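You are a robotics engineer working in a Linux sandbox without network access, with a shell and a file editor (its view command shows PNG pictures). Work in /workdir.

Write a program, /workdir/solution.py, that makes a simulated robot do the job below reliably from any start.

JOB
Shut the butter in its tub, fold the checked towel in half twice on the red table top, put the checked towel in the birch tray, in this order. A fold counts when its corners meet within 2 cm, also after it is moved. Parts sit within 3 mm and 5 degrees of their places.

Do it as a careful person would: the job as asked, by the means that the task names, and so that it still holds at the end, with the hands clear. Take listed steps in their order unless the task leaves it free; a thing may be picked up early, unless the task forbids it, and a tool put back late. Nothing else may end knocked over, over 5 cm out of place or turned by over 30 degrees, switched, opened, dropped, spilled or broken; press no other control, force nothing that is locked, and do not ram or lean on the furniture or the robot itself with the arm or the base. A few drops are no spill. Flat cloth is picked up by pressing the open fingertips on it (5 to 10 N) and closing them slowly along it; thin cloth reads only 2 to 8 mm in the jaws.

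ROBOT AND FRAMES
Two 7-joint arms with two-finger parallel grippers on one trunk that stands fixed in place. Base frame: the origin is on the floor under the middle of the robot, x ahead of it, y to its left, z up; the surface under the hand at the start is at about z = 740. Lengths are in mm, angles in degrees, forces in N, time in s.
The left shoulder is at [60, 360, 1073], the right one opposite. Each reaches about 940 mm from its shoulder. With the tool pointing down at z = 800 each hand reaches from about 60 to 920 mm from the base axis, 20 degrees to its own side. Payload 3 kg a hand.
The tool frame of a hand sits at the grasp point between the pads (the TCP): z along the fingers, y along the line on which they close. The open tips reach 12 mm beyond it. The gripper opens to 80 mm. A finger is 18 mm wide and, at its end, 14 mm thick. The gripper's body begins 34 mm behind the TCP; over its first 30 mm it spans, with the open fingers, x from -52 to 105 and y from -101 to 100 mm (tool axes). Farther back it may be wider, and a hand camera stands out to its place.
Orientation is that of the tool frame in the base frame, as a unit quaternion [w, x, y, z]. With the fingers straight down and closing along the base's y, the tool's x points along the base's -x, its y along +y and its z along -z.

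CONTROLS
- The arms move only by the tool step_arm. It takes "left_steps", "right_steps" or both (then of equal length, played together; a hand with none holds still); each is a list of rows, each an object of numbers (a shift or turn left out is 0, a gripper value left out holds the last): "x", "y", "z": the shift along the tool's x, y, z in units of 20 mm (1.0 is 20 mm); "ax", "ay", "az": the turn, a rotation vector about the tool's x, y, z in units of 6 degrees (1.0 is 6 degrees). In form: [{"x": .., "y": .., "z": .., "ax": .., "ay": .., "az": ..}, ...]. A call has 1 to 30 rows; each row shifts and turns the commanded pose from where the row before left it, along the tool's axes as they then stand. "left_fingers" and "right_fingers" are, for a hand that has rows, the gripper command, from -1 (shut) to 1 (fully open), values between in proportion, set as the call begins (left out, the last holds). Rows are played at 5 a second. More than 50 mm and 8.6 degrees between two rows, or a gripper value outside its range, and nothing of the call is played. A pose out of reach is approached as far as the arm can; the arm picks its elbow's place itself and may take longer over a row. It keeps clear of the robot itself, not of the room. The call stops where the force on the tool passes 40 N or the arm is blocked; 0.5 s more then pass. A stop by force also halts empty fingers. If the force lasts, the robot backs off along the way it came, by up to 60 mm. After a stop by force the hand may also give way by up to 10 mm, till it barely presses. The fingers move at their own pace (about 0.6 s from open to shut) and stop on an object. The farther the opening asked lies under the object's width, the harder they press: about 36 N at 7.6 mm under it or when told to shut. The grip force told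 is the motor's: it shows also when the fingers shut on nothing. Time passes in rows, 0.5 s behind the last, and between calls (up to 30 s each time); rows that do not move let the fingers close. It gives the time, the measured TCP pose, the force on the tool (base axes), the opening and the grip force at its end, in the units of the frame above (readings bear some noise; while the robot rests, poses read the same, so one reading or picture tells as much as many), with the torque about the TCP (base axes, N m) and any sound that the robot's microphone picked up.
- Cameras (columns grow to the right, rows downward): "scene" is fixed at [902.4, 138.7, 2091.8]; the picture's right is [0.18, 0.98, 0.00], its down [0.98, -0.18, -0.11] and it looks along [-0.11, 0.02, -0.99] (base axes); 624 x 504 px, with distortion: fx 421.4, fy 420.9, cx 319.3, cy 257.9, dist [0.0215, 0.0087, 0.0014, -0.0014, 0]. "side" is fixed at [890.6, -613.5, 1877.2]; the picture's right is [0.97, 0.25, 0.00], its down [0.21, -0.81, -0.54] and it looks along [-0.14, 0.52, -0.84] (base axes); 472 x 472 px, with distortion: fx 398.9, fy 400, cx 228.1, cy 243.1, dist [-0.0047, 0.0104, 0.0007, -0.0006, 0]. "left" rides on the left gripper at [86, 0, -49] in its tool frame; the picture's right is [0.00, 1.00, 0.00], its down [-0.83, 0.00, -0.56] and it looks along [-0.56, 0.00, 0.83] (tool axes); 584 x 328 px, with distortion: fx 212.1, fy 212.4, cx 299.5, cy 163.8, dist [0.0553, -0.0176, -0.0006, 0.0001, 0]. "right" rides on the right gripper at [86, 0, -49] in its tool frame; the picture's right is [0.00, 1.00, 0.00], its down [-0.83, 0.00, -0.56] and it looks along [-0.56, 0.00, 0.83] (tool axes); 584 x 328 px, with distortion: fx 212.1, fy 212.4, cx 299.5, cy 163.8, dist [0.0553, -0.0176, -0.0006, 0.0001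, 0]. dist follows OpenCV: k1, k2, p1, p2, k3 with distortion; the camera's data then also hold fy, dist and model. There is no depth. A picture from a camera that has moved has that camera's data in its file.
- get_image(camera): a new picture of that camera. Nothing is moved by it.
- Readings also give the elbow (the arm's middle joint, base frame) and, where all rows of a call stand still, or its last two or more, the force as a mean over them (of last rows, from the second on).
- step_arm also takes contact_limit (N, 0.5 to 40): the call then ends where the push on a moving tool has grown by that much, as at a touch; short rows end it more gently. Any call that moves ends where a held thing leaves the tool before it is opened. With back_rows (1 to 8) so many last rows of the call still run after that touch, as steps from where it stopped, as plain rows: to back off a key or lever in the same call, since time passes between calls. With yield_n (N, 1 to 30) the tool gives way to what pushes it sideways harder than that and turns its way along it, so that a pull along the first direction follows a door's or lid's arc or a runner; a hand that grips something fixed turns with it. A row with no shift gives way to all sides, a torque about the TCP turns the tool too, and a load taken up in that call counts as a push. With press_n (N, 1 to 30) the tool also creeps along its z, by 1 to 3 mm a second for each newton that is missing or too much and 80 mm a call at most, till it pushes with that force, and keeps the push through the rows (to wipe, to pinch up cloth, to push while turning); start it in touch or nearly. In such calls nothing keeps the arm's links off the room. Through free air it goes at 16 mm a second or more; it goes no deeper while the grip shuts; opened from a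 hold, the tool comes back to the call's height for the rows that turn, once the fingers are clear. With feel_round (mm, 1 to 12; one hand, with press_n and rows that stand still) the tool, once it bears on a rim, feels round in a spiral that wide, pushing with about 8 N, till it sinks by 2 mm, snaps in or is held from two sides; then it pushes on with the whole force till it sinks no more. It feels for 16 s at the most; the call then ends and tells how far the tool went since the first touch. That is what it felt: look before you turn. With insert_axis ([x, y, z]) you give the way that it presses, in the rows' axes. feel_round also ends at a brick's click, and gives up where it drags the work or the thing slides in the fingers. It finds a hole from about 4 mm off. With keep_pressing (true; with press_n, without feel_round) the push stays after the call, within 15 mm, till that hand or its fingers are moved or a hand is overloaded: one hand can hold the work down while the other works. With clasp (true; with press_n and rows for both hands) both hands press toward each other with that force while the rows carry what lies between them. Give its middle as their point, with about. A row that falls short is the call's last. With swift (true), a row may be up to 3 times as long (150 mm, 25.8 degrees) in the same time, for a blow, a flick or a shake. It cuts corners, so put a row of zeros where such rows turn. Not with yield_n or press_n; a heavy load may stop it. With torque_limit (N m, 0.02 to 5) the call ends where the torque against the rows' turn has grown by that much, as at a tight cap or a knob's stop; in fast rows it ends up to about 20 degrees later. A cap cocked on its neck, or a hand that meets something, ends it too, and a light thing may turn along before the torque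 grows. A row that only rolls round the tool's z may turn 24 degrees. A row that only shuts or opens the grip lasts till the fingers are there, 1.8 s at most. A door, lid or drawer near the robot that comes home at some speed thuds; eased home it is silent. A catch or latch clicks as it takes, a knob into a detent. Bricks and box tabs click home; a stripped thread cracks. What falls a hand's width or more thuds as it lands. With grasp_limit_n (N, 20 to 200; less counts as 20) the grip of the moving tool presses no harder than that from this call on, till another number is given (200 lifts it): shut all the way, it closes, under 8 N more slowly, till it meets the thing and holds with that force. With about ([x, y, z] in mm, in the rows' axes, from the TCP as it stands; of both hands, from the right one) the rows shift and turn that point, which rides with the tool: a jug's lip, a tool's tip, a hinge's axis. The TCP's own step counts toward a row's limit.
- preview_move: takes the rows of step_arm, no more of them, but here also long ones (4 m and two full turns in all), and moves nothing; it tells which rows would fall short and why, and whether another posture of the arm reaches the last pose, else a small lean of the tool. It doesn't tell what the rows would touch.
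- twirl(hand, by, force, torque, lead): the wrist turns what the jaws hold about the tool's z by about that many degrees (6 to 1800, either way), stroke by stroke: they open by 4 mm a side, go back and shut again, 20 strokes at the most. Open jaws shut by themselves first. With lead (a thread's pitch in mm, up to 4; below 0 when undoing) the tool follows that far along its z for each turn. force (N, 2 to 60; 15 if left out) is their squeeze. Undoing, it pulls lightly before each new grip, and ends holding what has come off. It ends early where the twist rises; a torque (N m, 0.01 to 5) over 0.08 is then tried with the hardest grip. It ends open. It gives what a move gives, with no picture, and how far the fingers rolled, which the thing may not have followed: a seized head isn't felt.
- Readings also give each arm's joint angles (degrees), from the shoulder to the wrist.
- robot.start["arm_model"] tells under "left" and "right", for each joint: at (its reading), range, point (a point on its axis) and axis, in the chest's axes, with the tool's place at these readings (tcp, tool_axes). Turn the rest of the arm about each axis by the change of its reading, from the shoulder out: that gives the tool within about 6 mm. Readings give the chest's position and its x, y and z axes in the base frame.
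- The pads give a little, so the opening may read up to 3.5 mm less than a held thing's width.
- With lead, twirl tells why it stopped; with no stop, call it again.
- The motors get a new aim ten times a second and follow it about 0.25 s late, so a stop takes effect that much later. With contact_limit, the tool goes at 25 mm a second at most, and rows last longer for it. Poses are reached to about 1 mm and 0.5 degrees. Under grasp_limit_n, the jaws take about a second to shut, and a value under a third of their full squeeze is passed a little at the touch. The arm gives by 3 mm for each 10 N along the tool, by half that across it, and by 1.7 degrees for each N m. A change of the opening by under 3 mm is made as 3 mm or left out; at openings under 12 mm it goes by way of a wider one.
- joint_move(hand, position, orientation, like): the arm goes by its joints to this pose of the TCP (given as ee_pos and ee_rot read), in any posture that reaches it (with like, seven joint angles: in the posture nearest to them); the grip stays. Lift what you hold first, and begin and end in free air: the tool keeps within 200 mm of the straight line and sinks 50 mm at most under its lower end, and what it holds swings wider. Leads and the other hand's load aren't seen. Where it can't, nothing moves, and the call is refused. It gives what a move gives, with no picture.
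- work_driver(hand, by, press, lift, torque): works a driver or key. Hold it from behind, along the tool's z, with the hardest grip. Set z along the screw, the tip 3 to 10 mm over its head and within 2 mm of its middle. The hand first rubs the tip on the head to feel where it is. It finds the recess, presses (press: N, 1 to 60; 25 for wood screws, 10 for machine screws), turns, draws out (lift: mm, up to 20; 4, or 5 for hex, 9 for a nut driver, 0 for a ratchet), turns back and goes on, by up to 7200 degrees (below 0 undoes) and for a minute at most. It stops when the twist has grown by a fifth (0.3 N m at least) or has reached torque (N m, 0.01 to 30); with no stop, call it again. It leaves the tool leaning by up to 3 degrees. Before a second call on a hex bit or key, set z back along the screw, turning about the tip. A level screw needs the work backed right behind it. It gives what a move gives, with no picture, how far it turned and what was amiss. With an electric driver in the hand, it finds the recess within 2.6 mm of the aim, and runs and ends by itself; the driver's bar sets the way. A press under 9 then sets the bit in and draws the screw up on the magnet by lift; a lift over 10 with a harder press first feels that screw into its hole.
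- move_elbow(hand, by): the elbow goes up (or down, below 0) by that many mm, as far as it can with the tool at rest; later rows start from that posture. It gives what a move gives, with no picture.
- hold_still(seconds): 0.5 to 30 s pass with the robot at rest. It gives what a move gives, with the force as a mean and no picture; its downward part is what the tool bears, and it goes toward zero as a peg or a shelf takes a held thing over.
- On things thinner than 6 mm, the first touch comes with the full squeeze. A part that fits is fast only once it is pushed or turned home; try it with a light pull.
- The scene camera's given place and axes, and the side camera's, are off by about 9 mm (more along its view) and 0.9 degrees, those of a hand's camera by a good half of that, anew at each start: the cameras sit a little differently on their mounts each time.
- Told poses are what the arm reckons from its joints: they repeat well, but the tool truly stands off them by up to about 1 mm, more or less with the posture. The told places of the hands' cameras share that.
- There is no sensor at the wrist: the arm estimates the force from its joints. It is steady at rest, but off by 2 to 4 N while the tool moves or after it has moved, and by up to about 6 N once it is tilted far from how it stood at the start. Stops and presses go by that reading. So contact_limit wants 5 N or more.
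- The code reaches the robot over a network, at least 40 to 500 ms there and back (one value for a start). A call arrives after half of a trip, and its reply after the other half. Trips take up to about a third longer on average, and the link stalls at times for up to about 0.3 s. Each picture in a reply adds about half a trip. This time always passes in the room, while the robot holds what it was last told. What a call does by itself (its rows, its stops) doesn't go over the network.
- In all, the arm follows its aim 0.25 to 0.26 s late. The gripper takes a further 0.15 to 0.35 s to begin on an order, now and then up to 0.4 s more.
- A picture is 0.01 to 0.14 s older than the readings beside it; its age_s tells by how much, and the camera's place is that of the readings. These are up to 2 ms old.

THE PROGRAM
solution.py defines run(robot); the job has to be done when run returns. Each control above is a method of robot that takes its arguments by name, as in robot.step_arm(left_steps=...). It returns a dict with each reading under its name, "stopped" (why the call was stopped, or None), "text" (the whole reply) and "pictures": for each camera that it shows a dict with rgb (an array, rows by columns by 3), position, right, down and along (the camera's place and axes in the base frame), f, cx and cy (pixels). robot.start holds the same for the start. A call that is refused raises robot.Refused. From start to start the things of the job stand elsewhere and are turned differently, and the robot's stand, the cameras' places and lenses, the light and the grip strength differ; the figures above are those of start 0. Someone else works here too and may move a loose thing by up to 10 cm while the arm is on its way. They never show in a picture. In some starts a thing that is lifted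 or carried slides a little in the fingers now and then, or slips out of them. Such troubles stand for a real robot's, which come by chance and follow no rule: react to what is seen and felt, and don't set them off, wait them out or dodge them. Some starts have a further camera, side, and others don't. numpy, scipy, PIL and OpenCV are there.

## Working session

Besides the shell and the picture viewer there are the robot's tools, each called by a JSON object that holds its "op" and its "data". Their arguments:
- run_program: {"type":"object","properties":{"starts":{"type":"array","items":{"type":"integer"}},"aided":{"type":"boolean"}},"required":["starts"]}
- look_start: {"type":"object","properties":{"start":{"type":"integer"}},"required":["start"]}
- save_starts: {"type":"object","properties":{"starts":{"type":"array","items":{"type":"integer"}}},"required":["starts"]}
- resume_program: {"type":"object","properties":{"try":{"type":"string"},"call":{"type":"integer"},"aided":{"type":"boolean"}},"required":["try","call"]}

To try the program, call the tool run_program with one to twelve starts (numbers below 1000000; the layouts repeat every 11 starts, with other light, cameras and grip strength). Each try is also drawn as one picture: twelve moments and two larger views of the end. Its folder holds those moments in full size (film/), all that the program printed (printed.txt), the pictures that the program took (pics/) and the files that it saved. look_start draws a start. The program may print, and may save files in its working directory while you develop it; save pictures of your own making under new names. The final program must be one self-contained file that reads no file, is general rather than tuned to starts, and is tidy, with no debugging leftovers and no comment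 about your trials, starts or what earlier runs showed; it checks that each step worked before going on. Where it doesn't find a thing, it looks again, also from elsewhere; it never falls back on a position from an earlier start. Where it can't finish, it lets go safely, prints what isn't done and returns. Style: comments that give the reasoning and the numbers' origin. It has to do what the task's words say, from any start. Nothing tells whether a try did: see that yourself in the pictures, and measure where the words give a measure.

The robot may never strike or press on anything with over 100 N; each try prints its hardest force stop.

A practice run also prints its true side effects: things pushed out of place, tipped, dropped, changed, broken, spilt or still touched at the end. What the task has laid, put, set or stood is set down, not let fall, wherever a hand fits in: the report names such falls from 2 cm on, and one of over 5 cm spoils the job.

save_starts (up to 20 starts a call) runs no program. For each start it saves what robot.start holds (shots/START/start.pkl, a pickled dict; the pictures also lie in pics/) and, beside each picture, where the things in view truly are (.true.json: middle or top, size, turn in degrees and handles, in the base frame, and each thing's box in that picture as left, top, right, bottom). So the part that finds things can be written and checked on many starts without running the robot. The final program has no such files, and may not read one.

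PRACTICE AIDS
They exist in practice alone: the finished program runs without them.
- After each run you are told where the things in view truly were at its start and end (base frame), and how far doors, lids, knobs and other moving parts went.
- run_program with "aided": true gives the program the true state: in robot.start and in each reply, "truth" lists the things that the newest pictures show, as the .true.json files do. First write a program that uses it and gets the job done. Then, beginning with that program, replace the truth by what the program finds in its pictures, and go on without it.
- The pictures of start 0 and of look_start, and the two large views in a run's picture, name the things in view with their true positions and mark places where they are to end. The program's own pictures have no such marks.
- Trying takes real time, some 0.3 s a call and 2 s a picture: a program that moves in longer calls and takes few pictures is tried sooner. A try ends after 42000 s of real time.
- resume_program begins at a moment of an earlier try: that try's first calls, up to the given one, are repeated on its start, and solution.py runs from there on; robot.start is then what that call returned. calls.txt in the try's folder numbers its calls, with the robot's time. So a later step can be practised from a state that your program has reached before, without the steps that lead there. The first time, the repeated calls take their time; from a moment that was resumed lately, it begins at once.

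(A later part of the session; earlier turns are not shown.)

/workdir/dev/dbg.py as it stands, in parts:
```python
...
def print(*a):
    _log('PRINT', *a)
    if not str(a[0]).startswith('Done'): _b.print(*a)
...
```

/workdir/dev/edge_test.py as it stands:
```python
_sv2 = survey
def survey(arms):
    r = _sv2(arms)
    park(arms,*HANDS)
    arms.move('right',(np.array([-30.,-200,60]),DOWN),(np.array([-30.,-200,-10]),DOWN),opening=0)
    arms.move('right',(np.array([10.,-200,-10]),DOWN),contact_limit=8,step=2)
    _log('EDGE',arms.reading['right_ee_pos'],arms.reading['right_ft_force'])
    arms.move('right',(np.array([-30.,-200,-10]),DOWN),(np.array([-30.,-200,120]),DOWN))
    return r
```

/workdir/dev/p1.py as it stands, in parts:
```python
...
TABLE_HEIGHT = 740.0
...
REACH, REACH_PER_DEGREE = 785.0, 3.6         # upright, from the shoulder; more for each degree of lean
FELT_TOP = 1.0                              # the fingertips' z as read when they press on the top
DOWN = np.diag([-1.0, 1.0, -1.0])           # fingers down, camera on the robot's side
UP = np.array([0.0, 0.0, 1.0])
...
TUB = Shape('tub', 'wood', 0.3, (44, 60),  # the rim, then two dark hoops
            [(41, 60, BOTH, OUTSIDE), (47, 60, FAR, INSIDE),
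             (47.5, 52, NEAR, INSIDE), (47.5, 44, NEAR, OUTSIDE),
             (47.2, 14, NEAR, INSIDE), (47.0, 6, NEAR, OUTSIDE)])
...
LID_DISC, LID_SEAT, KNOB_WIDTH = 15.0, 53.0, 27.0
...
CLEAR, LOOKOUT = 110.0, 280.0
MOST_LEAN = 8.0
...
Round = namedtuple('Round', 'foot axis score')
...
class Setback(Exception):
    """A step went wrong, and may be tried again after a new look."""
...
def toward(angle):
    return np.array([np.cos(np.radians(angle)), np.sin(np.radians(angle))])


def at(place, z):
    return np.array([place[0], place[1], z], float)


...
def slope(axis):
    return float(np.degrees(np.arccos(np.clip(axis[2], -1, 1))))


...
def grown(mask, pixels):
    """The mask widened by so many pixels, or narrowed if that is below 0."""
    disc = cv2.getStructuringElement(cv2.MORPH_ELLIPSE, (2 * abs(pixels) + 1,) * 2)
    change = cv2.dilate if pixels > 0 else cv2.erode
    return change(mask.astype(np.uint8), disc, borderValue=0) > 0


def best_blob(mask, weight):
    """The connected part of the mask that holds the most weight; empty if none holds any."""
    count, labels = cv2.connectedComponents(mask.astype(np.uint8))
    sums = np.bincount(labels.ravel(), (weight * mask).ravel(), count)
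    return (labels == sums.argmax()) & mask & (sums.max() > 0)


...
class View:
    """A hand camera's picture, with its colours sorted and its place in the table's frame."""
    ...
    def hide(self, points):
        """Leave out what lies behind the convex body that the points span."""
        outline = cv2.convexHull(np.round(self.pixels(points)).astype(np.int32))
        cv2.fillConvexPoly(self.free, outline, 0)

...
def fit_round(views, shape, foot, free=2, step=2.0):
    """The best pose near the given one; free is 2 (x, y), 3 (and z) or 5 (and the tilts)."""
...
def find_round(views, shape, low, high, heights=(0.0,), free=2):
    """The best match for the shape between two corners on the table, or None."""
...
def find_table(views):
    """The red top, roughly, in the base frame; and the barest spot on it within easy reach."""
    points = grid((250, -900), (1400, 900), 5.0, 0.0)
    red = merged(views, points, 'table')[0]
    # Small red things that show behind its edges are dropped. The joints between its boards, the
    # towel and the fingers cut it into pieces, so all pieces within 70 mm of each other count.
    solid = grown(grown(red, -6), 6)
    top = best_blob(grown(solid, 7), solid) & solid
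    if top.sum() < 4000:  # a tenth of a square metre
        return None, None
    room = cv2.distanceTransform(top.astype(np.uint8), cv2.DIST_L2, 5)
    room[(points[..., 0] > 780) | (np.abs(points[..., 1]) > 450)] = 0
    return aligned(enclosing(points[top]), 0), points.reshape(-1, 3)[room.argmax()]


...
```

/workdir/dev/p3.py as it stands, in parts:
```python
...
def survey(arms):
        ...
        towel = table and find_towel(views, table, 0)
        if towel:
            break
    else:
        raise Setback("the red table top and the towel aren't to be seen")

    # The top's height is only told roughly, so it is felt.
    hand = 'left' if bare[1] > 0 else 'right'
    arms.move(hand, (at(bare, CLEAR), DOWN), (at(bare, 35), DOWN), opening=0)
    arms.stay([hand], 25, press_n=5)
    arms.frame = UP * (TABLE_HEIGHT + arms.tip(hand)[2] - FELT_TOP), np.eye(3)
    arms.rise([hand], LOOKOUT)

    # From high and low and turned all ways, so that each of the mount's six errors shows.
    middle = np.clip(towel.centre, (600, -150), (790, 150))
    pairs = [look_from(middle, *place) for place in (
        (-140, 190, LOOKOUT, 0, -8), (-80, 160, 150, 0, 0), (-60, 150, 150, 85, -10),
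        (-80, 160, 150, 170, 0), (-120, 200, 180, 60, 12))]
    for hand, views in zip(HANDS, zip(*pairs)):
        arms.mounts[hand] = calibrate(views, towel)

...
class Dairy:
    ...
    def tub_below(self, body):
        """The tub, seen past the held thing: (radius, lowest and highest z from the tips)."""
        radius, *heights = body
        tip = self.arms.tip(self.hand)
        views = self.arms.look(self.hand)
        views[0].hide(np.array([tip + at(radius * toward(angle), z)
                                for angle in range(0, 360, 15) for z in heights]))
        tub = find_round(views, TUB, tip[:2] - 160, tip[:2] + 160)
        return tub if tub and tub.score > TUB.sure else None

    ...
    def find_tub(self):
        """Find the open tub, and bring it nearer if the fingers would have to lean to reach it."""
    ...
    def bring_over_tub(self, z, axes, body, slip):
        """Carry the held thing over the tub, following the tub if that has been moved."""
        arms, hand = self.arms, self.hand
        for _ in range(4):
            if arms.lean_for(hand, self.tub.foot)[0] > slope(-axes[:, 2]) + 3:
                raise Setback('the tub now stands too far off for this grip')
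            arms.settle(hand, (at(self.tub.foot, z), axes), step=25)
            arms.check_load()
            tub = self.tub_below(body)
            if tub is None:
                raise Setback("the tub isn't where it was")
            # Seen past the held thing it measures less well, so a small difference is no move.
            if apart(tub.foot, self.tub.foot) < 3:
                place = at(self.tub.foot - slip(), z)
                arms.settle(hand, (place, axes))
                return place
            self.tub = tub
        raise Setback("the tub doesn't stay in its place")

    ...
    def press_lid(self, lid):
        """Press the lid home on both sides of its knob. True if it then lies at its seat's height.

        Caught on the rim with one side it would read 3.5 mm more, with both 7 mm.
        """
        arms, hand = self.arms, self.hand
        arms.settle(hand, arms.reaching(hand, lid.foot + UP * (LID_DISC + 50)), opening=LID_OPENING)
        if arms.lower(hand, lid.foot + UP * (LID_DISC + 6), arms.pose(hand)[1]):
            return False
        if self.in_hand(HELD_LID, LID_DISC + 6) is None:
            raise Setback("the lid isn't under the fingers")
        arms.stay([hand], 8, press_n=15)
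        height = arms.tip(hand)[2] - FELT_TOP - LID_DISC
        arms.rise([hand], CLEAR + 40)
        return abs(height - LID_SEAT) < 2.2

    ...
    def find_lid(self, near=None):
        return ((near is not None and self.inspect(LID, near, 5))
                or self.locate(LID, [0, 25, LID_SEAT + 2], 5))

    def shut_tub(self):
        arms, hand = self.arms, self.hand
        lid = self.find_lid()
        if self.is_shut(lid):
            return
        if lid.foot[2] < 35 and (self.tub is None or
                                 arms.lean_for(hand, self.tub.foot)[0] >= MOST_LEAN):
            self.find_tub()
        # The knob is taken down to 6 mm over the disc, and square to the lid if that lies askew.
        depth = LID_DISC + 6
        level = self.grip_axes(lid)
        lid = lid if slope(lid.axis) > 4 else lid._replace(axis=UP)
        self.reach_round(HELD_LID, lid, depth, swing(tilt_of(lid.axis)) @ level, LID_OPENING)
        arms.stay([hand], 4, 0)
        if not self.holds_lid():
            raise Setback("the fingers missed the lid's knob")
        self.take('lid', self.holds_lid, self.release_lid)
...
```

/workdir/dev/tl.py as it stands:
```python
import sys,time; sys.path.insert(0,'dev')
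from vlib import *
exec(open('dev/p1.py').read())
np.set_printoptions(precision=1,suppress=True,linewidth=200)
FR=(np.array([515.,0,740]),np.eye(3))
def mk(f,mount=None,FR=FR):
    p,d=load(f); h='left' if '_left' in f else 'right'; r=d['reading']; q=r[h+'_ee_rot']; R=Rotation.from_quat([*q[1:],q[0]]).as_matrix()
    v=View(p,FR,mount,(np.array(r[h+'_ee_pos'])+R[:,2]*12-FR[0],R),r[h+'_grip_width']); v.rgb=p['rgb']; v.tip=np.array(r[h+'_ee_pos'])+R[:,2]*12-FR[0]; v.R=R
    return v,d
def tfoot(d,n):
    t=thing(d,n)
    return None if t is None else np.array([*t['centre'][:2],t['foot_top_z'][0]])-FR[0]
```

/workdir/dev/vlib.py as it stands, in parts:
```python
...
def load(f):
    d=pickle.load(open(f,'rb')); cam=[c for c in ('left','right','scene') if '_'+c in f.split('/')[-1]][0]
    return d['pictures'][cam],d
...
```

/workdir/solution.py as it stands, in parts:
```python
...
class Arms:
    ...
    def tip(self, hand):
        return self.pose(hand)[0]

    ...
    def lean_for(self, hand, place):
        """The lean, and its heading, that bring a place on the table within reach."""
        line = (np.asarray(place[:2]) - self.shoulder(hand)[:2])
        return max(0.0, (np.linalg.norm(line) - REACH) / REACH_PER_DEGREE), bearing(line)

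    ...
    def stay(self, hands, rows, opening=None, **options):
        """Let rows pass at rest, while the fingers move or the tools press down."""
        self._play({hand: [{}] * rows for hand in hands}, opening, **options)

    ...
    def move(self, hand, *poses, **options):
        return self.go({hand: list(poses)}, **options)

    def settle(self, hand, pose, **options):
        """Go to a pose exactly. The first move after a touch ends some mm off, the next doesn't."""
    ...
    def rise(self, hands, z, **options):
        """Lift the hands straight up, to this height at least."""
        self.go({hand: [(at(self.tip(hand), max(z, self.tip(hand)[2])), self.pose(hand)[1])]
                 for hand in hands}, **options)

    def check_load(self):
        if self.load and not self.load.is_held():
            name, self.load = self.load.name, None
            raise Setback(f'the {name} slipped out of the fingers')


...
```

View /workdir/dev/m.png

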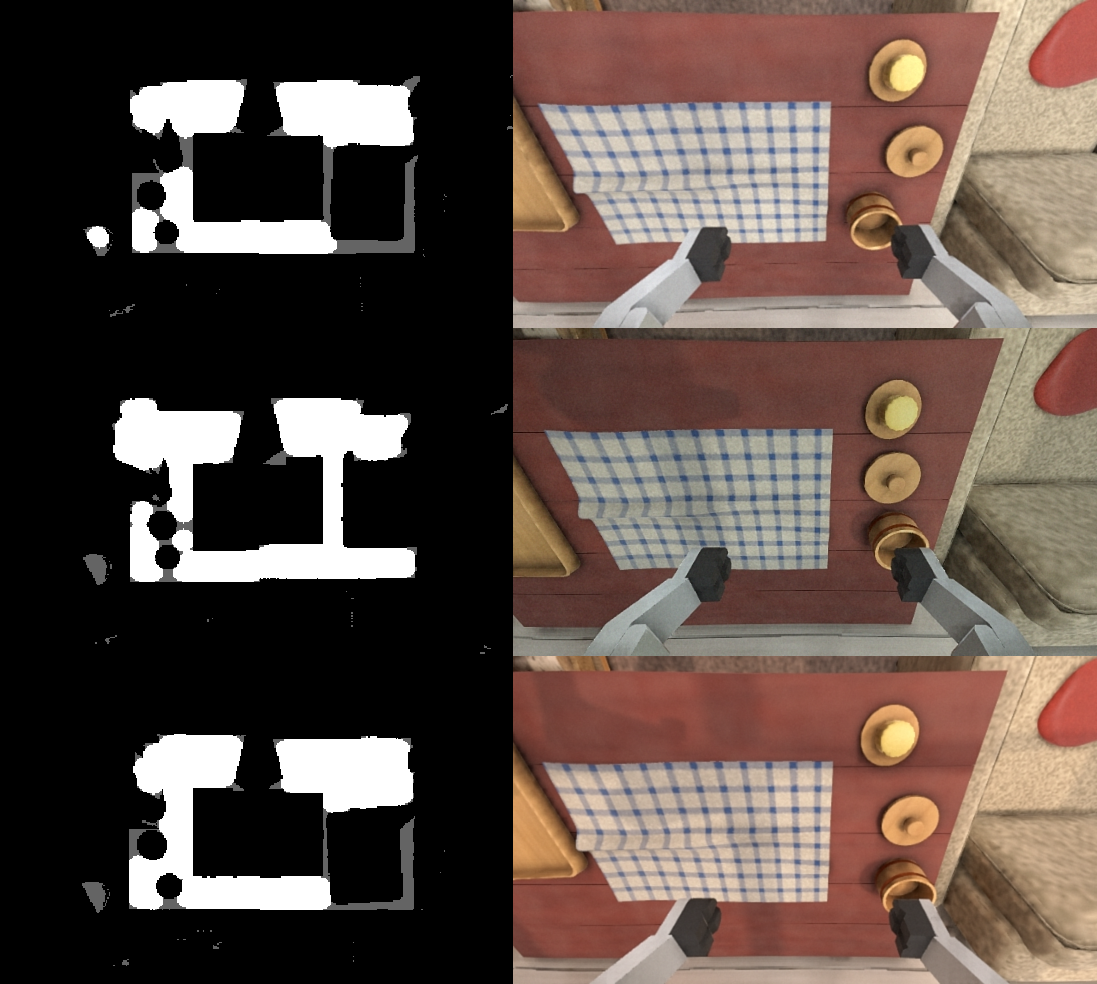

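```bash
cd /workdir; python3 - <<'EOF'
s=open('dev/p1.py').read()
a=s.index("    # Small red things that show behind"); b=s.index("    if top.sum() < 4000")
s=s[:a]+"""    # It is closed over the joints between its boards. Only patches over 40 mm wide count toward
    # its outline, which drops the small red things that show behind its edges.
    top = best_blob(grown(red, 3), 1) & grown(grown(red, -4), 4)
"""+s[b:]
s=s.replace("if top.sum() < 4000:  # a tenth of a square metre","if top.sum() < 2000:  # cells, a twelfth of the top")
open('dev/p1.py','w').write(s)
EOF
python3 dev/t6.py | grep "table near" | cut -c1-200; cat dev/p[1-4].py dev/dbg.py dev/edge_test.py > solution.py
```

```text
12 rough [812.5 -60. ] 0.0 [ 615. 1010.] [ 580. -450.] towel [777.2  -4.7] [310.1 461.2] | table near 510.8 [820.  -54.4] -0.06 [ 618.4 1006.4] 1.8
20 rough [830. -30.] 0.0 [ 640. 1060.] [ 585. -265.] towel [784.5  -5. ] [327. 450.] | table near 511.2 [819.6 -55.2] 0.21 [ 616.9 1007.8] 2.4
21 rough [820. -55.] 0.0 [ 620. 1000.] [570. 250.] towel [780.  -9.] [312. 456.] | table near 508.6 [819.1 -54.2] -0.37 [ 620.9 1010.5] 1.8
22 rough [825. -65.] 0.0 [ 630. 1030.] [ 585. -285.] towel [781.5  -5.5] [315. 459.] | table near 510.6 [820.2 -53.5] 0.24 [ 619.3 1006.3] 1.7
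24 rough [812.5 -57.5] 0.0 [605. 995.] [ 565. -200.] towel [777.   -7.5] [306. 453.] | table near 510.2 [819.  -55.2] 0.13 [ 617.5 1010.7] 2.2
25 rough [815.  -62.5] 0.0 [ 630. 1015.] [560.  65.] towel [780.5  -9. ] [315. 450.] | table near 509.8 [817.9 -54.8] -0.06 [ 616.2 1007.6] 1.8
26 rough [820. -55.] 0.0 [ 630. 1020.] [570. 260.] towel [782.5 -11.5] [327. 459.] | table near 511.0 [820.2 -54.8] 0.21 [ 618.3 1009.4] 1.5
27 rough [826.6 -59.5] 0.4 [ 642.2 1063.4] [570. 275.] towel [786.7  -1. ] [330. 471.] | table near 510.8 [819.  -55.7] 0.26 [ 616.5 1010.5] 1.8
28 rough [825.  -57.5] 0.0 [ 630. 1005.] [ 570. -180.] towel [785.1  -7.3] [315.6 464.1] | table near 510.2 [818.3 -54.4] -0.26 [ 616.2 1007.8] 1.5
29 rough [820. -55.] 0.0 [ 620. 1010.] [575. 385.] towel [778.5  -0.5] [309. 459.] | table near 510.1 [819.5 -55.8] 0.39 [ 618.8 1009.1] 2.2
30 rough [817.5 -52.5] 0.0 [615. 995.] [ 565. -200.] towel [778.   -6.1] [307.6 457.9] | table near 510.2 [818.6 -54.3] 0.07 [ 616.8 1004.9] 1.5
34 rough [822.5 -60. ] 0.0 [ 625. 1020.] [ 585. -450.] towel [784.5  -7.5] [315. 453.] | table near 510.3 [820.1 -56.7] 0.13 [ 619.5 1009.2] 1.9
```

{"op": "run_program", "data": {"starts": [0,20,25], "aided": true}}

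```text
start 0: the program ran to its end; ended at 380 s after 248 calls; force stops 0; side effects: none; picture: runs/021_start0/film.png
truly, at the start (base frame, mm): butter tub middle [840.0, 356.0, 770.0], turned -112.0 degrees; fluted butter pat middle [579.0, 287.0, 766.0], turned -77.0 degrees; butter tub lid middle [704.0, 378.0, 759.0], turned -96.0 degrees; checked towel middle [780.0, -5.0, 742.0], its own corners [[631.0, -233.0, 741.0], [929.0, -232.0, 741.0], [933.0, 224.0, 741.0], [625.0, 224.0, 741.0]], 98% lying open; red table top top [820.0, -55.0, 740.0], turned -90.0 degrees; birch tray top [799.0, -399.0, 745.0], turned -93.0 degrees; birch tray middle [799.0, -399.0, 754.0], turned -93.0 degrees
truly, at the end (base frame, mm): butter tub middle [840.0, 356.0, 770.0], turned -112.0 degrees; fluted butter pat middle [835.0, 355.0, 770.0], turned -77.0 degrees; butter tub lid middle [706.0, 377.0, 759.0], turned -96.0 degrees; checked towel middle [780.0, -5.0, 742.0], its own corners [[631.0, -233.0, 741.0], [929.0, -232.0, 741.0], [933.0, 224.0, 741.0], [625.0, 224.0, 741.0]], 98% lying open; red table top top [820.0, -55.0, 740.0], turned -90.0 degrees; birch tray top [799.0, -399.0, 745.0], turned -93.0 degrees; round butter board middle [579.0, 287.0, 744.0], turned -77.0 degrees; birch tray middle [799.0, -399.0, 754.0], turned -93.0 degrees
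Setback: the tub isn't where it was.
Setback: the tub isn't where it was.
Setback: the tub isn't where it was.
Setback: the tub isn't where it was.
Setback: the tub isn't where it was.
Setback: the tub isn't where it was.
Stopped, because it went wrong 6 times.
Not done: shut the tub; fold the towel once; fold it again; put it in the tray.

start 20: the program ran to its end; ended at 382 s after 281 calls; force stops 0; side effects: none; picture: runs/021_start20/film.png
truly, at the start (base frame, mm): butter tub middle [830.0, 351.0, 770.0], turned -97.0 degrees; fluted butter pat middle [599.0, 314.0, 766.0], turned -98.0 degrees; butter tub lid middle [710.0, 330.0, 759.0], turned -90.0 degrees; checked towel middle [780.0, -5.0, 742.0], its own corners [[631.0, -233.0, 741.0], [929.0, -232.0, 741.0], [933.0, 224.0, 741.0], [625.0, 224.0, 741.0]], 98% lying open; red table top top [820.0, -55.0, 740.0], turned -90.0 degrees; birch tray top [769.0, -420.0, 745.0], turned -89.0 degrees; round butter board middle [599.0, 314.0, 744.0], turned -98.0 degrees
truly, at the end (base frame, mm): butter tub middle [830.0, 351.0, 770.0], turned -97.0 degrees; fluted butter pat middle [599.0, 314.0, 766.0], turned -98.0 degrees; butter tub lid middle [710.0, 330.0, 759.0], turned -90.0 degrees; checked towel middle [780.0, -5.0, 742.0], its own corners [[631.0, -233.0, 741.0], [929.0, -232.0, 741.0], [933.0, 224.0, 741.0], [625.0, 224.0, 741.0]], 98% lying open; red table top top [820.0, -55.0, 740.0], turned -90.0 degrees; birch tray top [769.0, -420.0, 745.0], turned -89.0 degrees; round butter board middle [599.0, 314.0, 744.0], turned -98.0 degrees; birch tray middle [769.0, -420.0, 754.0], turned -89.0 degrees
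Setback: the tub isn't to be seen.
Setback: the tub isn't to be seen.
Setback: the tub isn't to be seen.
Setback: the tub isn't to be seen.
Setback: the tub isn't to be seen.
Setback: the tub isn't to be seen.
Stopped, because it went wrong 6 times.
Not done: put the butter in the tub; shut the tub; fold the towel once; fold it again; put it in the tray.

start 25: the program ran to its end; ended at 331 s after 197 calls; force stops 0; side effects: none; picture: runs/021_start25/film.png
truly, at the start (base frame, mm): butter tub middle [850.0, 339.0, 770.0], turned -54.0 degrees; fluted butter pat middle [592.0, 304.0, 766.0], turned -72.0 degrees; butter tub lid middle [711.0, 342.0, 759.0], turned -90.0 degrees; checked towel middle [780.0, -5.0, 742.0], its own corners [[631.0, -233.0, 741.0], [929.0, -232.0, 741.0], [933.0, 224.0, 741.0], [625.0, 224.0, 741.0]], 98% lying open; red table top top [820.0, -55.0, 740.0], turned -90.0 degrees; birch tray top [765.0, -398.0, 745.0], turned -99.0 degrees; birch tray middle [765.0, -398.0, 754.0], turned -99.0 degrees
truly, at the end (base frame, mm): butter tub middle [850.0, 339.0, 770.0], turned -54.0 degrees; fluted butter pat middle [850.0, 339.0, 770.0], turned -73.0 degrees; butter tub lid middle [732.0, 396.0, 759.0], turned -85.0 degrees; checked towel middle [780.0, -5.0, 742.0], its own corners [[631.0, -233.0, 741.0], [929.0, -232.0, 741.0], [933.0, 224.0, 741.0], [625.0, 224.0, 741.0]], 98% lying open; red table top top [820.0, -55.0, 740.0], turned -90.0 degrees; birch tray top [765.0, -398.0, 745.0], turned -99.0 degrees; round butter board middle [592.0, 304.0, 744.0], turned -72.0 degrees; birch tray middle [765.0, -398.0, 754.0], turned -99.0 degrees
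Setback: the tub isn't where it was.
Setback: the tub isn't where it was.
Setback: the tub isn't where it was.
Setback: the tub isn't where it was.
Setback: the lid isn't between the fingers.
Setback: the tub isn't where it was.
Stopped, because it went wrong 6 times.
Not done: shut the tub; fold the towel once; fold it again; put it in the tray.
```

```bash
cd /workdir; head -24 runs/021_start0/log.txt | cut -c1-220; echo; head -8 runs/021_start20/log.txt | cut -c1-220; echo;  head -24 runs/021_start25/log.txt | cut -c1-220
```

```text
[8 18s] press 5 [(array([ 581.2, -349.2,    8.1]), 1.0)]
[24 39s] survey [513.3   1.9 747.1] 0.22 [301.8 -59.5] 0.0 [ 603.6 1000.8] {'left': array([ 0.1,  3. , 12.3,  0. ,  0.4,  0.4]), 'right': array([-2.2, -2.3,  5.2, -0.2,  0.1, -0.7])}
[28 52s] STOP stopped in row 12 (right hand): the force on the t [('right', array([ -30.4, -200.1,  -10.5]))]
[28 52s] EDGE [501.2, -198.3, 748.6] [0.9, 1.0, 1.0]
[37 63s] inspect tub None true [328.  352.8  -7.1]
[46 75s] inspect tub None true [328.  352.8  -7.1]
[52 81s] inspect tub [325.2 352.1   0. ] sc 0.36 tilt 0.0 err [-2.8 -0.7  7.1] ttilt 0
[60 90s] inspect butter [ 67.1 284.4   0.6] sc 0.56 tilt 0.0 err [ 0.3 -0.4 -0.3] ttilt 0
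[65 97s] in_hand butter [ -1.   -0.8 -23. ] true (array([ -0.7,  -0.2, -22.9]), 0)
[77 119s] close_on_butter 42.1 4.4
[79 121s] holds_butter True g 4.2 true [ -0.5   0.  -22.7]
[81 124s] holds_butter True g 4.1 true [ -0.5   0.2 -23.5]
[82 124s] tub_below tub [325.5 353.1   0. ] sc 0.40 tilt 0.0 err [-2.5  0.3  7.1] ttilt 0
[91 138s] inspect tub None true [328.  352.8  -7.1]
[99 148s] inspect tub None true [328.  352.8  -7.1]
[108 160s] inspect tub None true [328.  352.8  -7.1]
[114 167s] inspect tub [325.5 352.1   0. ] sc 0.37 tilt 0.0 err [-2.5 -0.7  7.1] ttilt 0
[119 172s] inspect butter [322.3 352.1   6.9] sc 0.36 tilt 0.0 err [-0.7  0.2  2. ] ttilt 0
[119 172s] PRINT Done: put the butter in the tub.
[127 181s] inspect lid [191.4 375.2  -6.6] sc 0.87 tilt 0.5 err [-0.7 -0.1  0.5] ttilt 0
[130 186s] in_hand lid [ -0.6  -0.6 -20. ] true (array([  0.5,  -0.3, -21.9]), 0)
[136 195s] tub_below tub None true [328.  352.8  -7.1]
[136 195s] PRINT Setback: the tub isn't where it was.
[149 216s] inspect lid [192.2 374.9  -6.6] sc 0.87 tilt 0.4 err [ 0.1 -0.4  0.5] ttilt 0

[8 15s] press 5 [(array([ 579.7, -269.9,   15.9]), 1.6)]
[24 35s] survey [514.8   1.6 754.9] 0.18 [293.3 -55.7] 0.0 [586.5 979.6] {'left': array([ 0.4,  5.4, -6.2, -0.3,  0.2, -0.3]), 'right': array([-1. , -7.6,  2.6,  0.3, -0.3, -0.2])}
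[28 50s] EDGE [524.9, -197.5, 757.4] [-0.9, -0.7, 1.0]
[37 60s] inspect tub None true [316.2 348.4 -14.9]
[47 73s] inspect tub None true [316.2 348.4 -14.9]
[55 83s] inspect tub None true [316.2 348.4 -14.9]
[61 88s] inspect tub None true [316.2 348.4 -14.9]
[70 104s] inspect tub None true [316.2 348.4 -14.9]

[8 18s] press 5 [(array([560.3,  84.8,   0.1]), 5.6)]
[24 40s] survey [510.1  -0.8 739.1] -0.09 [307.9 -53.6] 0.0 [ 615.8 1008.1] {'left': array([ 3.9,  0.3,  8.5, -0.1,  0.5,  0. ]), 'right': array([ 1.5,  2.4, -0.8, -0.2, -0.1, -0.1])}
[28 54s] STOP stopped in row 14 (right hand): the force on the t [('right', array([ -30.7, -199.1,   -8.8]))]
[28 54s] EDGE [500.4, -200.1, 741.8] [-0.6, 0.7, -0.3]
[37 66s] inspect tub [339.5 340.1   0. ] sc 0.58 tilt 0.0 err [ 0.1 -0.2 -0.9] ttilt 0
[45 77s] inspect butter [ 82.2 304.7   7.6] sc 0.57 tilt 0.0 err [ 0.8 -0.2 -1.3] ttilt 0
[48 82s] in_hand butter [  1.2  -0.8 -23. ] true (array([ -0.4,   0.1, -21.1]), 0)
[60 106s] close_on_butter 42.5 3.6
[62 108s] holds_butter True g 4.6 true [ -0.5   0.5 -21.4]
[64 112s] holds_butter True g 4.4 true [ -0.6   0.8 -21.5]
[65 112s] tub_below tub [339.5 340.    0. ] sc 0.62 tilt 0.0 err [ 0.1 -0.3 -0.9] ttilt 0
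[74 127s] inspect tub [339.5 340.1   0. ] sc 0.59 tilt 0.0 err [ 0.1 -0.2 -0.9] ttilt 0
[79 133s] inspect butter [338.  338.6  15.1] sc 0.29 tilt 0.0 err [-1.4 -1.8  2.2] ttilt 0
[79 133s] PRINT Done: put the butter in the tub.
[87 144s] inspect lid [200.8 342.5   0.3] sc 0.86 tilt 0.0 err [ 0.5 -0.6 -0.6] ttilt 0
[90 150s] in_hand lid [  0.5  -0.8 -21. ] true (array([ -0.1,   0.2, -20.5]), 0)
[95 158s] tub_below tub None true [339.4 340.3   0.9]
[95 158s] PRINT Setback: the tub isn't where it was.
[108 179s] inspect lid [201.5 342.4   0. ] sc 0.86 tilt 0.4 err [ 0.1 -0.7 -0.9] ttilt 0
[111 185s] in_hand lid [ -0.8   0.2 -18.7] true (array([ -0.5,   1.3, -19.3]), 0)
[117 194s] tub_below tub None true [339.4 340.3   0.9]
[117 194s] PRINT Setback: the tub isn't where it was.
[130 216s] inspect lid [202.1 341.5   0.3] sc 0.86 tilt 0.0 err [ 0.7 -0.6 -0.6] ttilt 0
[133 221s] in_hand lid [ -0.3  -0.2 -20.8] true (array([ -0.9,   0.4, -20.7]), 0)
```

```bash
cd /workdir; cat > dev/tl2.py <<'EOF'
import sys,time,glob,pickle
for k in (1,2,3,4): exec(open(f'dev/p{k}.py').read())
np.set_printoptions(precision=1,suppress=True,linewidth=200)
def ld(run,n):
    f=glob.glob(f'runs/{run}/v{n:03d}_*.pkl')[0]; d=pickle.load(open(f,'rb'))
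    v=View(d['picture'],d['frame'],d['mount'],d['pose'],d['opening']); v.rgb=d['picture']['rgb']; v.d=d; v.tip=d['pose'][0]
    return v
def show(vs,cols=3,k=1.0,dim=True):
    ims=[]
    for v in vs:
        im=v.rgb[...,::-1].copy()
        if dim: im[v.free<1]//=2
        ims.append(im)
    while len(ims)%cols: ims.append(ims[0]*0)
    cv2.imwrite('dev/m.png',cv2.resize(np.vstack([np.hstack(ims[i:i+cols]) for i in range(0,len(ims),cols)]),None,fx=k,fy=k,interpolation=cv2.INTER_AREA))
EOF
cat > dev/t5.py <<'EOF'
exec(open('dev/tl2.py').read())
vs=[ld('021_start0',136),ld('021_start25',95)]
for v in vs:
    v.hide(np.array([v.tip+at(50*toward(a),z) for a in range(0,360,15) for z in (-17,-4)]))
    for c in ([328,352.8,-7.1],[339.4,340.3,.9]):
        r=fit_round([v],TUB,np.array(c)); print(r.foot-c,r.score)
show(vs,2)
EOF
python3 dev/t5.py
```

```text
[-0.5  1.   0. ] 0.4085118842847419
[3.2 0.  0. ] 0.039160587570884
[ 1. -5.  0.] 0.052981207051228
[ 0.  -0.2  0. ] 0.4821242209885935
```

View /workdir/dev/m.png

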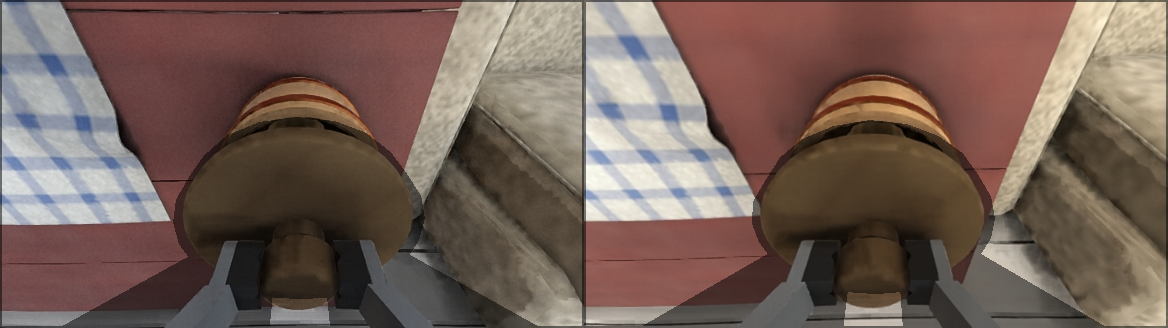

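```bash
cd /workdir; python3 - <<'EOF'
s=open('dev/p3.py').read()
s=s.replace("""    arms.move(hand, (at(bare, CLEAR), DOWN), (at(bare, 35), DOWN), opening=0)
    arms.stay([hand], 25, press_n=5)
    arms.frame = UP * (TABLE_HEIGHT + arms.tip(hand)[2] - FELT_TOP), np.eye(3)
    arms.rise([hand], LOOKOUT)
""","""    arms.move(hand, (at(bare, CLEAR), DOWN), (at(bare, 30), DOWN), opening=0)
    touched = arms.move(hand, (at(bare, -30), DOWN), step=2.5, contact_limit=10)
    if touched:
        arms.stay([hand], 6, press_n=10)
        arms.frame = UP * (TABLE_HEIGHT + arms.tip(hand)[2]), np.eye(3)
    arms.rise([hand], LOOKOUT)
    if not touched:
        raise Setback("the table top can't be felt")
""")
s=s.replace(" - FELT_TOP - LID_DISC"," - LID_DISC")
s=s.replace("tub = find_round(views, TUB, tip[:2] - 160, tip[:2] + 160)","tub = find_round(views, TUB._replace(face=None), tip[:2] - 130, tip[:2] + 130)")
s=s.replace("""            if arms.lean_for(hand, self.tub.foot)[0] > slope(-axes[:, 2]) + 3:
                raise Setback('the tub now stands too far off for this grip')
            arms.settle(hand, (at(self.tub.foot, z), axes), step=25)
            arms.check_load()
            tub = self.tub_below(body)
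            if tub is None:
                raise Setback("the tub isn't where it was")
""","""            arms.settle(hand, (at(self.tub.foot, z), axes), step=25)
            arms.check_load()
            tub = self.tub_below(body)
            if tub is None or arms.lean_for(hand, tub.foot)[0] > slope(-axes[:, 2]) + 3:
                self.tub = None
                raise Setback('the tub has been moved out of sight or reach')
""")
s=s.replace("""        if lid.foot[2] < 35 and (self.tub is None or
                                 arms.lean_for(hand, self.tub.foot)[0] >= MOST_LEAN):
            self.find_tub()
""","""        if lid.foot[2] > 35:  # it lies askew on the tub, and hides that
            self.tub = Round(at(lid.foot, 0), UP, 0)
        elif self.tub is None:
            self.find_tub()
            lid = self.find_lid(lid.foot)
""")
open('dev/p3.py','w').write(s)
s=open('dev/p1.py').read()
s=s.replace("FELT_TOP = 1.0                              # the fingertips' z as read when they press on the top\n","")
open('dev/p1.py','w').write(s)
EOF
cat dev/p[1-4].py dev/dbg.py > solution.py
```

```text
(no output)
```

{"op": "run_program", "data": {"starts": [0,20,25], "aided": true}}

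```text
start 0: the program ran to its end; ended at 424 s after 267 calls; force stops 0; side effects: none; picture: runs/022_start0/film.png
truly, at the start (base frame, mm): butter tub middle [840.0, 356.0, 770.0], turned -112.0 degrees; fluted butter pat middle [579.0, 287.0, 766.0], turned -77.0 degrees; butter tub lid middle [704.0, 378.0, 759.0], turned -96.0 degrees; checked towel middle [780.0, -5.0, 742.0], its own corners [[631.0, -233.0, 741.0], [929.0, -232.0, 741.0], [933.0, 224.0, 741.0], [625.0, 224.0, 741.0]], 98% lying open; red table top top [820.0, -55.0, 740.0], turned -90.0 degrees; birch tray top [799.0, -399.0, 745.0], turned -93.0 degrees; birch tray middle [799.0, -399.0, 754.0], turned -93.0 degrees
truly, at the end (base frame, mm): butter tub middle [840.0, 357.0, 770.0], turned -112.0 degrees; fluted butter pat middle [839.0, 357.0, 770.0], turned -77.0 degrees; butter tub lid middle [841.0, 357.0, 812.0], turned -96.0 degrees; checked towel middle [802.0, -397.0, 748.0], its own corners [[687.0, -470.0, 748.0], [686.0, -470.0, 746.0], [698.0, -455.0, 751.0], [693.0, -464.0, 749.0]], 27% lying open; red table top top [820.0, -55.0, 740.0], turned -90.0 degrees; birch tray top [799.0, -399.0, 745.0], turned -93.0 degrees; round butter board middle [579.0, 287.0, 744.0], turned -77.0 degrees; birch tray middle [799.0, -399.0, 754.0], turned -93.0 degrees
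Setback: the tub has been moved out of sight or reach.

start 20: the program ran to its end; ended at 414 s after 268 calls; force stops 0; side effects: none; picture: runs/022_start20/film.png
truly, at the start (base frame, mm): butter tub middle [830.0, 351.0, 770.0], turned -97.0 degrees; fluted butter pat middle [599.0, 314.0, 766.0], turned -98.0 degrees; butter tub lid middle [710.0, 330.0, 759.0], turned -90.0 degrees; checked towel middle [780.0, -5.0, 742.0], its own corners [[631.0, -233.0, 741.0], [929.0, -232.0, 741.0], [933.0, 224.0, 741.0], [625.0, 224.0, 741.0]], 98% lying open; red table top top [820.0, -55.0, 740.0], turned -90.0 degrees; birch tray top [769.0, -420.0, 745.0], turned -89.0 degrees; round butter board middle [599.0, 314.0, 744.0], turned -98.0 degrees
truly, at the end (base frame, mm): butter tub middle [831.0, 350.0, 770.0], turned -95.0 degrees; fluted butter pat middle [831.0, 350.0, 770.0], turned -97.0 degrees; butter tub lid middle [831.0, 350.0, 811.0], turned -85.0 degrees; checked towel middle [770.0, -414.0, 748.0], its own corners [[665.0, -497.0, 747.0], [667.0, -498.0, 746.0], [670.0, -489.0, 751.0], [666.0, -492.0, 749.0]], 27% lying open; red table top top [820.0, -55.0, 740.0], turned -90.0 degrees; birch tray top [769.0, -420.0, 745.0], turned -89.0 degrees; round butter board middle [599.0, 314.0, 744.0], turned -98.0 degrees; birch tray middle [769.0, -420.0, 754.0], turned -89.0 degrees
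Setback: the lid slipped out of the fingers.
Setback: the lid slipped out of the fingers.

start 25: the program ran to its end; ended at 449 s after 261 calls; force stops 0; side effects: none; picture: runs/022_start25/film.png
truly, at the start (base frame, mm): butter tub middle [850.0, 339.0, 770.0], turned -54.0 degrees; fluted butter pat middle [592.0, 304.0, 766.0], turned -72.0 degrees; butter tub lid middle [711.0, 342.0, 759.0], turned -90.0 degrees; checked towel middle [780.0, -5.0, 742.0], its own corners [[631.0, -233.0, 741.0], [929.0, -232.0, 741.0], [933.0, 224.0, 741.0], [625.0, 224.0, 741.0]], 98% lying open; red table top top [820.0, -55.0, 740.0], turned -90.0 degrees; birch tray top [765.0, -398.0, 745.0], turned -99.0 degrees; birch tray middle [765.0, -398.0, 754.0], turned -99.0 degrees
truly, at the end (base frame, mm): butter tub middle [850.0, 339.0, 770.0], turned -54.0 degrees; fluted butter pat middle [849.0, 338.0, 770.0], turned -72.0 degrees; butter tub lid middle [851.0, 339.0, 812.0], turned -89.0 degrees; checked towel middle [766.0, -389.0, 752.0], its own corners [[640.0, -446.0, 747.0], [641.0, -449.0, 746.0], [660.0, -444.0, 751.0], [651.0, -439.0, 749.0]], 26% lying open; red table top top [820.0, -55.0, 740.0], turned -90.0 degrees; birch tray top [765.0, -398.0, 745.0], turned -99.0 degrees; round butter board middle [592.0, 304.0, 744.0], turned -72.0 degrees; birch tray middle [765.0, -398.0, 754.0], turned -99.0 degrees
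```

```bash
cd /workdir; cat runs/022_start25/log.txt | grep -v "measure [^t]*$" | cut -c1-250; echo; sed -n 3,32p runs/022_start0/log.txt | cut -c1-200 | grep -v "press\|holds"
```

```text
[8 16s] STOP stopped in row 15 (left hand): the force on the to [('left', array([559.6,  44.2,  30. ]))]
[9 18s] press 10 [(array([559.7,  44.7,  -0.1]), 10.1)]
[25 41s] survey [509.6  -0.4 739.9] -0.04 [308.5 -54.5] 0.0 [ 617. 1009.] {'left': array([ 4.1,  0.9,  7.5, -0.2,  0.4,  0.2]), 'right': array([ 1.4,  3.2, -1.9, -0.2, -0. , -0.2])}
[33 56s] inspect tub [340.5 339.5   0. ] sc 0.57 tilt 0.0 err [ 0.3 -0.1 -0.1] ttilt 0
[41 66s] inspect butter [ 83.  304.    8.5] sc 0.57 tilt 0.0 err [ 0.8 -0.5  0.4] ttilt 0
[44 72s] in_hand butter [ -2.5  -0.2 -23. ] true (array([ -0.6,  -0.1, -23.6]), 0)
[56 96s] close_on_butter 42.2 4.1
[58 98s] holds_butter True g 4.1 true [ -1.1  -0.2 -23.6]
[60 102s] holds_butter True g 4.1 true [ -0.8   0.4 -23.3]
[61 102s] tub_below tub [340.2 339.2   0. ] sc 0.62 tilt 0.0 err [ 0.  -0.4 -0.1] ttilt 0
[70 117s] inspect tub [340.5 339.    0. ] sc 0.59 tilt 0.0 err [ 0.3 -0.6 -0.1] ttilt 0
[75 122s] inspect butter [340.4 339.5  12.6] sc 0.30 tilt 0.0 err [1.3 0.9 0.5] ttilt 0
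[75 122s] PRINT Done: put the butter in the tub.
[83 133s] inspect lid [201.8 341.9   0.3] sc 0.87 tilt 0.4 err [ 0.7 -0.6  0.2] ttilt 0
[86 138s] in_hand lid [ -0.6   0.3 -20.5] true (array([ -1. ,   0.9, -21.4]), 0)
[91 146s] tub_below tub [340.1 338.8   0. ] sc 0.47 tilt 0.0 err [-0.  -0.9 -0.1] ttilt 0
[92 146s] in_hand lid [ -0.9  -0.4 -19.2] true (array([ -0.5,   0.9, -21.3]), 0)
[94 151s] STOP stopped in row 2 (left hand): the force on the too [('left', array([340.7, 339.1,  95.6]))]
[95 153s] press 12 [(array([341.4, 339.1,  74.5]), 11.5)]
[101 160s] inspect lid [340.5 338.5  53. ] sc 0.75 tilt 3.1 err [ 0.3 -1.1 -0.1] ttilt 0
[104 165s] in_hand lid [  1.7  -0.2 -33.8] true (array([ -0.6,   0.8, -21.8]), 0)
[105 168s] press 15 [(array([341. , 339.2,  68.7]), 14.8)]
[106 170s] press_lid True
[106 170s] PRINT Done: shut the tub.
[109 173s] tray None 
[110 173s] tray [ 255. -396.] -9.0 [305.4 238.5] err [-0.7  1.5]
[114 179s] find_towel [270.3  -3.4] 0.1 [306.9 457.2] stray 3.5 true [[122, -233, 1], [420, -231, 1], [423, 225, 1], [115, 224, 1]] d01,32 298 308 d03,12 457 456
[116 185s] press 8 [(array([167.8, 148.4,   1.8]), 10.8), (array([ 168. , -154.4,    4.1]), 2.5)]
[122 192s] find_towel [176.7   2.7] 2.4 [319.9 454. ] stray 1.9 true [[30, -234, 1], [346, -216, 1], [325, 234, 1], [9, 223, 1]] d01,32 316 316 d03,12 457 450
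[124 198s] press 8 [(array([ 60.6, 149.2,   1.8]), 4.4), (array([  73.8, -151.1,    5.2]), 2.2)]
[130 205s] find_towel [138.8   6.4] 2.3 [319.3 453.9] stray 1.9 true [[-8, -231, 1], [309, -210, 1], [286, 239, 1], [-27, 226, -11]] d01,32 317 313 d03,12 457 449
[132 210s] press 8 [(array([ 22.5, 153.5,   1.8]), 1.8), (array([  35.5, -149.4,    4.3]), 1.9)]
[138 217s] find_towel [136.9   8. ] 1.2 [311.6 452.9] stray 1.7 true [[-16, -225, -11], [298, -214, 1], [284, 238, 1], [-26, 230, -14]] d01,32 314 310 d03,12 455 452
[140 222s] press 8 [(array([ 24.2, 158. ,   1.7]), 8.1), (array([  30.6, -145.4,    4.2]), 1.8)]
[146 229s] find_towel [134.4   8.7] 0.9 [309.4 452.2] stray 1.6 true [[-19, -224, -12], [294, -214, 1], [282, 237, 1], [-27, 230, -19]] d01,32 313 309 d03,12 454 451
[150 239s] grip_edge [1.9, 1.9]
[153 243s] measure [192.5  11.6] 0.6 [ 96.  450.7] 0.9 true [[81, -222, 160], [248, -212, 1], [235, 238, 1], [77, 226, 162]] d01,32 230 225 d03,12 448 450
[160 255s] find_towel [160.5  10.5] 0.8 [161.3 456.6] stray 1.8 true [[243, -216, 4], [248, -212, 1], [235, 239, 1], [236, 238, 3]] d01,32 7 2 d03,12 454 451
[160 255s] PRINT Done: fold the towel once.
[164 265s] press 8 [(array([161.5,   8.7,   2.4]), 1.6)]
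[170 274s] find_towel [197.   -2.6] 82.7 [158. 454.] stray 1.4 true [[434, 41, 4], [431, 47, 1], [-16, 101, -8], [-15, 100, -5]] d01,32 7 3 d03,12 453 450
[174 283s] press 8 [(array([198.9,  -2.5,   1.7]), 6.2)]
[180 290s] find_towel [195.6   0.1] 86.1 [158.3 454. ] stray 1.2 true [[429, 58, 4], [425, 64, 1], [-19, 92, -11], [-19, 91, -8]] d01,32 7 3 d03,12 449 445
[184 299s] press 8 [(array([195.6,   1.3,   4.1]), 1.9)]
[190 306s] find_towel [195.9  -0.3] 86.3 [158.1 454. ] stray 1.2 true [[429, 58, 4], [426, 64, 1], [-19, 90, -11], [-19, 90, -8]] d01,32 7 3 d03,12 449 445
[194 315s] press 8 [(array([196.2,  -0.3,   1.5]), 8.0)]
[200 322s] find_towel [196.8   0.1] 86.9 [158.3 454. ] stray 1.4 true [[429, 60, 4], [426, 66, 1], [-20, 88, -11], [-20, 87, -7]] d01,32 7 4 d03,12 450 446
[204 333s] grip_edge [11.8, 2.9]
[207 338s] measure [219.8  -2.1] 1.0 [136.2 155.2] 1.0 true [[288, 74, 4], [284, 79, 1], [52, 81, 207], [53, 83, 218]] d01,32 7 11 d03,12 317 310
[214 352s] find_towel [186.6  -5.5] 91.3 [159.  228.4] stray 1.4 true [[301, 74, 3], [297, 79, 1], [273, 74, 6], [296, 70, 4]] d01,32 6 23 d03,12 6 25
[214 352s] PRINT Done: fold it again.
[217 358s] tray None 
[218 358s] tray [ 255.1 -395.5] -8.9 [305.1 238.4] err [-0.6  1.9]
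[222 364s] find_towel [186.6  -5.7] 91.2 [159.  228.5] stray 1.3 true [[301, 74, 3], [297, 79, 1], [273, 74, 6], [296, 70, 4]] d01,32 6 23 d03,12 6 25
[226 373s] press 8 [(array([187. ,  -6.1,   3.8]), 8.7)]
[232 385s] find_towel [160.4 -18.6] 238.3 [159.3 229.2] stray 1.1 true [[22, -24, 3], [22, -30, 1], [46, -40, 5], [28, -24, 4]] d01,32 6 24 d03,12 6 26
[236 394s] press 8 [(array([161.7, -19.1,   3.7]), 8.1)]
[242 402s] find_towel [ 95.2 -18.9] 240.3 [160.  225.8] stray 0.9 true [[-40, -28, -13], [-36, -33, -22], [-29, -35, 11], [-36, -27, -6]] d01,32 11 20 d03,12 8 33
[248 415s] grip_edge [4.8]
[251 424s] tray [ 257.  -395.8] -8.4 [305.9 235. ] err [1.3 1.7]
[259 444s] tray [ 254.6 -396.5] -8.5 [306.1 237.2] err [-1.  1.]
[259 444s] room_in_tray 8.1 towel [ 255.8 -380.6] 83.9 [166.6 233.4] tray [ 254.6 -396.5] -8.5 [306.1 237.2] rel [-1.2 15.9] true [[131, -446, 7], [132, -449, 6], [151, -444, 11], [142, -439, 9]] d01,32 3 10 d03,12 13 20
[259 444s] PRINT Done: put it in the tray.

[25 38s] survey [510.9   1.6 740.7] 0.18 [308.3 -59.5] 0.0 [ 616.5 1011.1] {'left': array([ 0.3,  2.7, 13. ,  0.1,  0.4,  0.3]), 'right': array([-2.3, -3. ,  5.2, -0.3,  0. , -0.4])}
[33 51s] inspect tub [329.2 354.2   0. ] sc 0.57 tilt 0.0 err [-1.   0.8  0.7] ttilt 0
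[41 61s] inspect butter [ 69.1 285.1   6.3] sc 0.56 tilt 0.0 err [ 0.1 -0.1 -1. ] ttilt 0
[44 65s] in_hand butter [ -1.2   0.5 -23. ] true (array([  0.1,   0.9, -22.1]), 0)
[56 83s] close_on_butter 42.1 4.1
[61 88s] tub_below tub [329.1 354.5   0. ] sc 0.57 tilt 0.0 err [-1.1  1.2  0.7] ttilt 0
[70 102s] inspect tub [329.  354.5   0. ] sc 0.58 tilt 0.0 err [-1.2  0.1  0.7] ttilt 0
[75 107s] inspect butter [329.9 355.3  10.8] sc 0.30 tilt 0.0 err [ 0.6  0.9 -0.5] ttilt 0
[75 107s] PRINT Done: put the butter in the tub.
[83 116s] inspect lid [193.8 375.7  -1.3] sc 0.87 tilt 0.4 err [-0.5 -0.  -0.6] ttilt 0
[86 122s] in_hand lid [ -0.6  -0.3 -20. ] true (array([  0.2,  -0.4, -20.4]), 0)
[91 130s] tub_below tub None true [330.2 354.4  -0.7]
[91 130s] PRINT Setback: the tub has been moved out of sight or reach.
[104 151s] inspect lid [194.1 375.7  -1.3] sc 0.86 tilt 0.4 err [-0.2 -0.1 -0.6] ttilt 0
[112 160s] inspect tub [329.2 354.5   0. ] sc 0.58 tilt 0.0 err [-1.   0.1  0.7] ttilt 0
[117 165s] inspect lid [193.9 375.7  -1.3] sc 0.87 tilt 0.4 err [-0.5 -0.1 -0.6] ttilt 0
[120 171s] in_hand lid [ -0.4   0.7 -20.1] true (array([  0.8,   0.6, -21.1]), 0)
[125 178s] tub_below tub [328.6 355.    0. ] sc 0.43 tilt 0.0 err [-1.6  0.6  0.7] ttilt 0
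[126 178s] in_hand lid [ -0.4   0.5 -19.5] true (array([  0.9,   0.1, -22. ]), 1)
[128 182s] STOP stopped in row 2 (left hand): the force on the too [('left', array([329.1, 354.4,  95.1]))]
[135 191s] inspect lid [330.  354.3  51.1] sc 0.68 tilt 3.1 err [-0.3 -0.1 -1.2] ttilt 0
[138 195s] in_hand lid [  1.2  -0.5 -32. ] true (array([ -0.2,  -0.2, -20.2]), 0)
[140 200s] PRINT Done: shut the tub.
[143 203s] tray None 
[144 203s] tray [ 290. -403.] -3.5 [304.9 238.7] err [ 3.1 -1.5]
```

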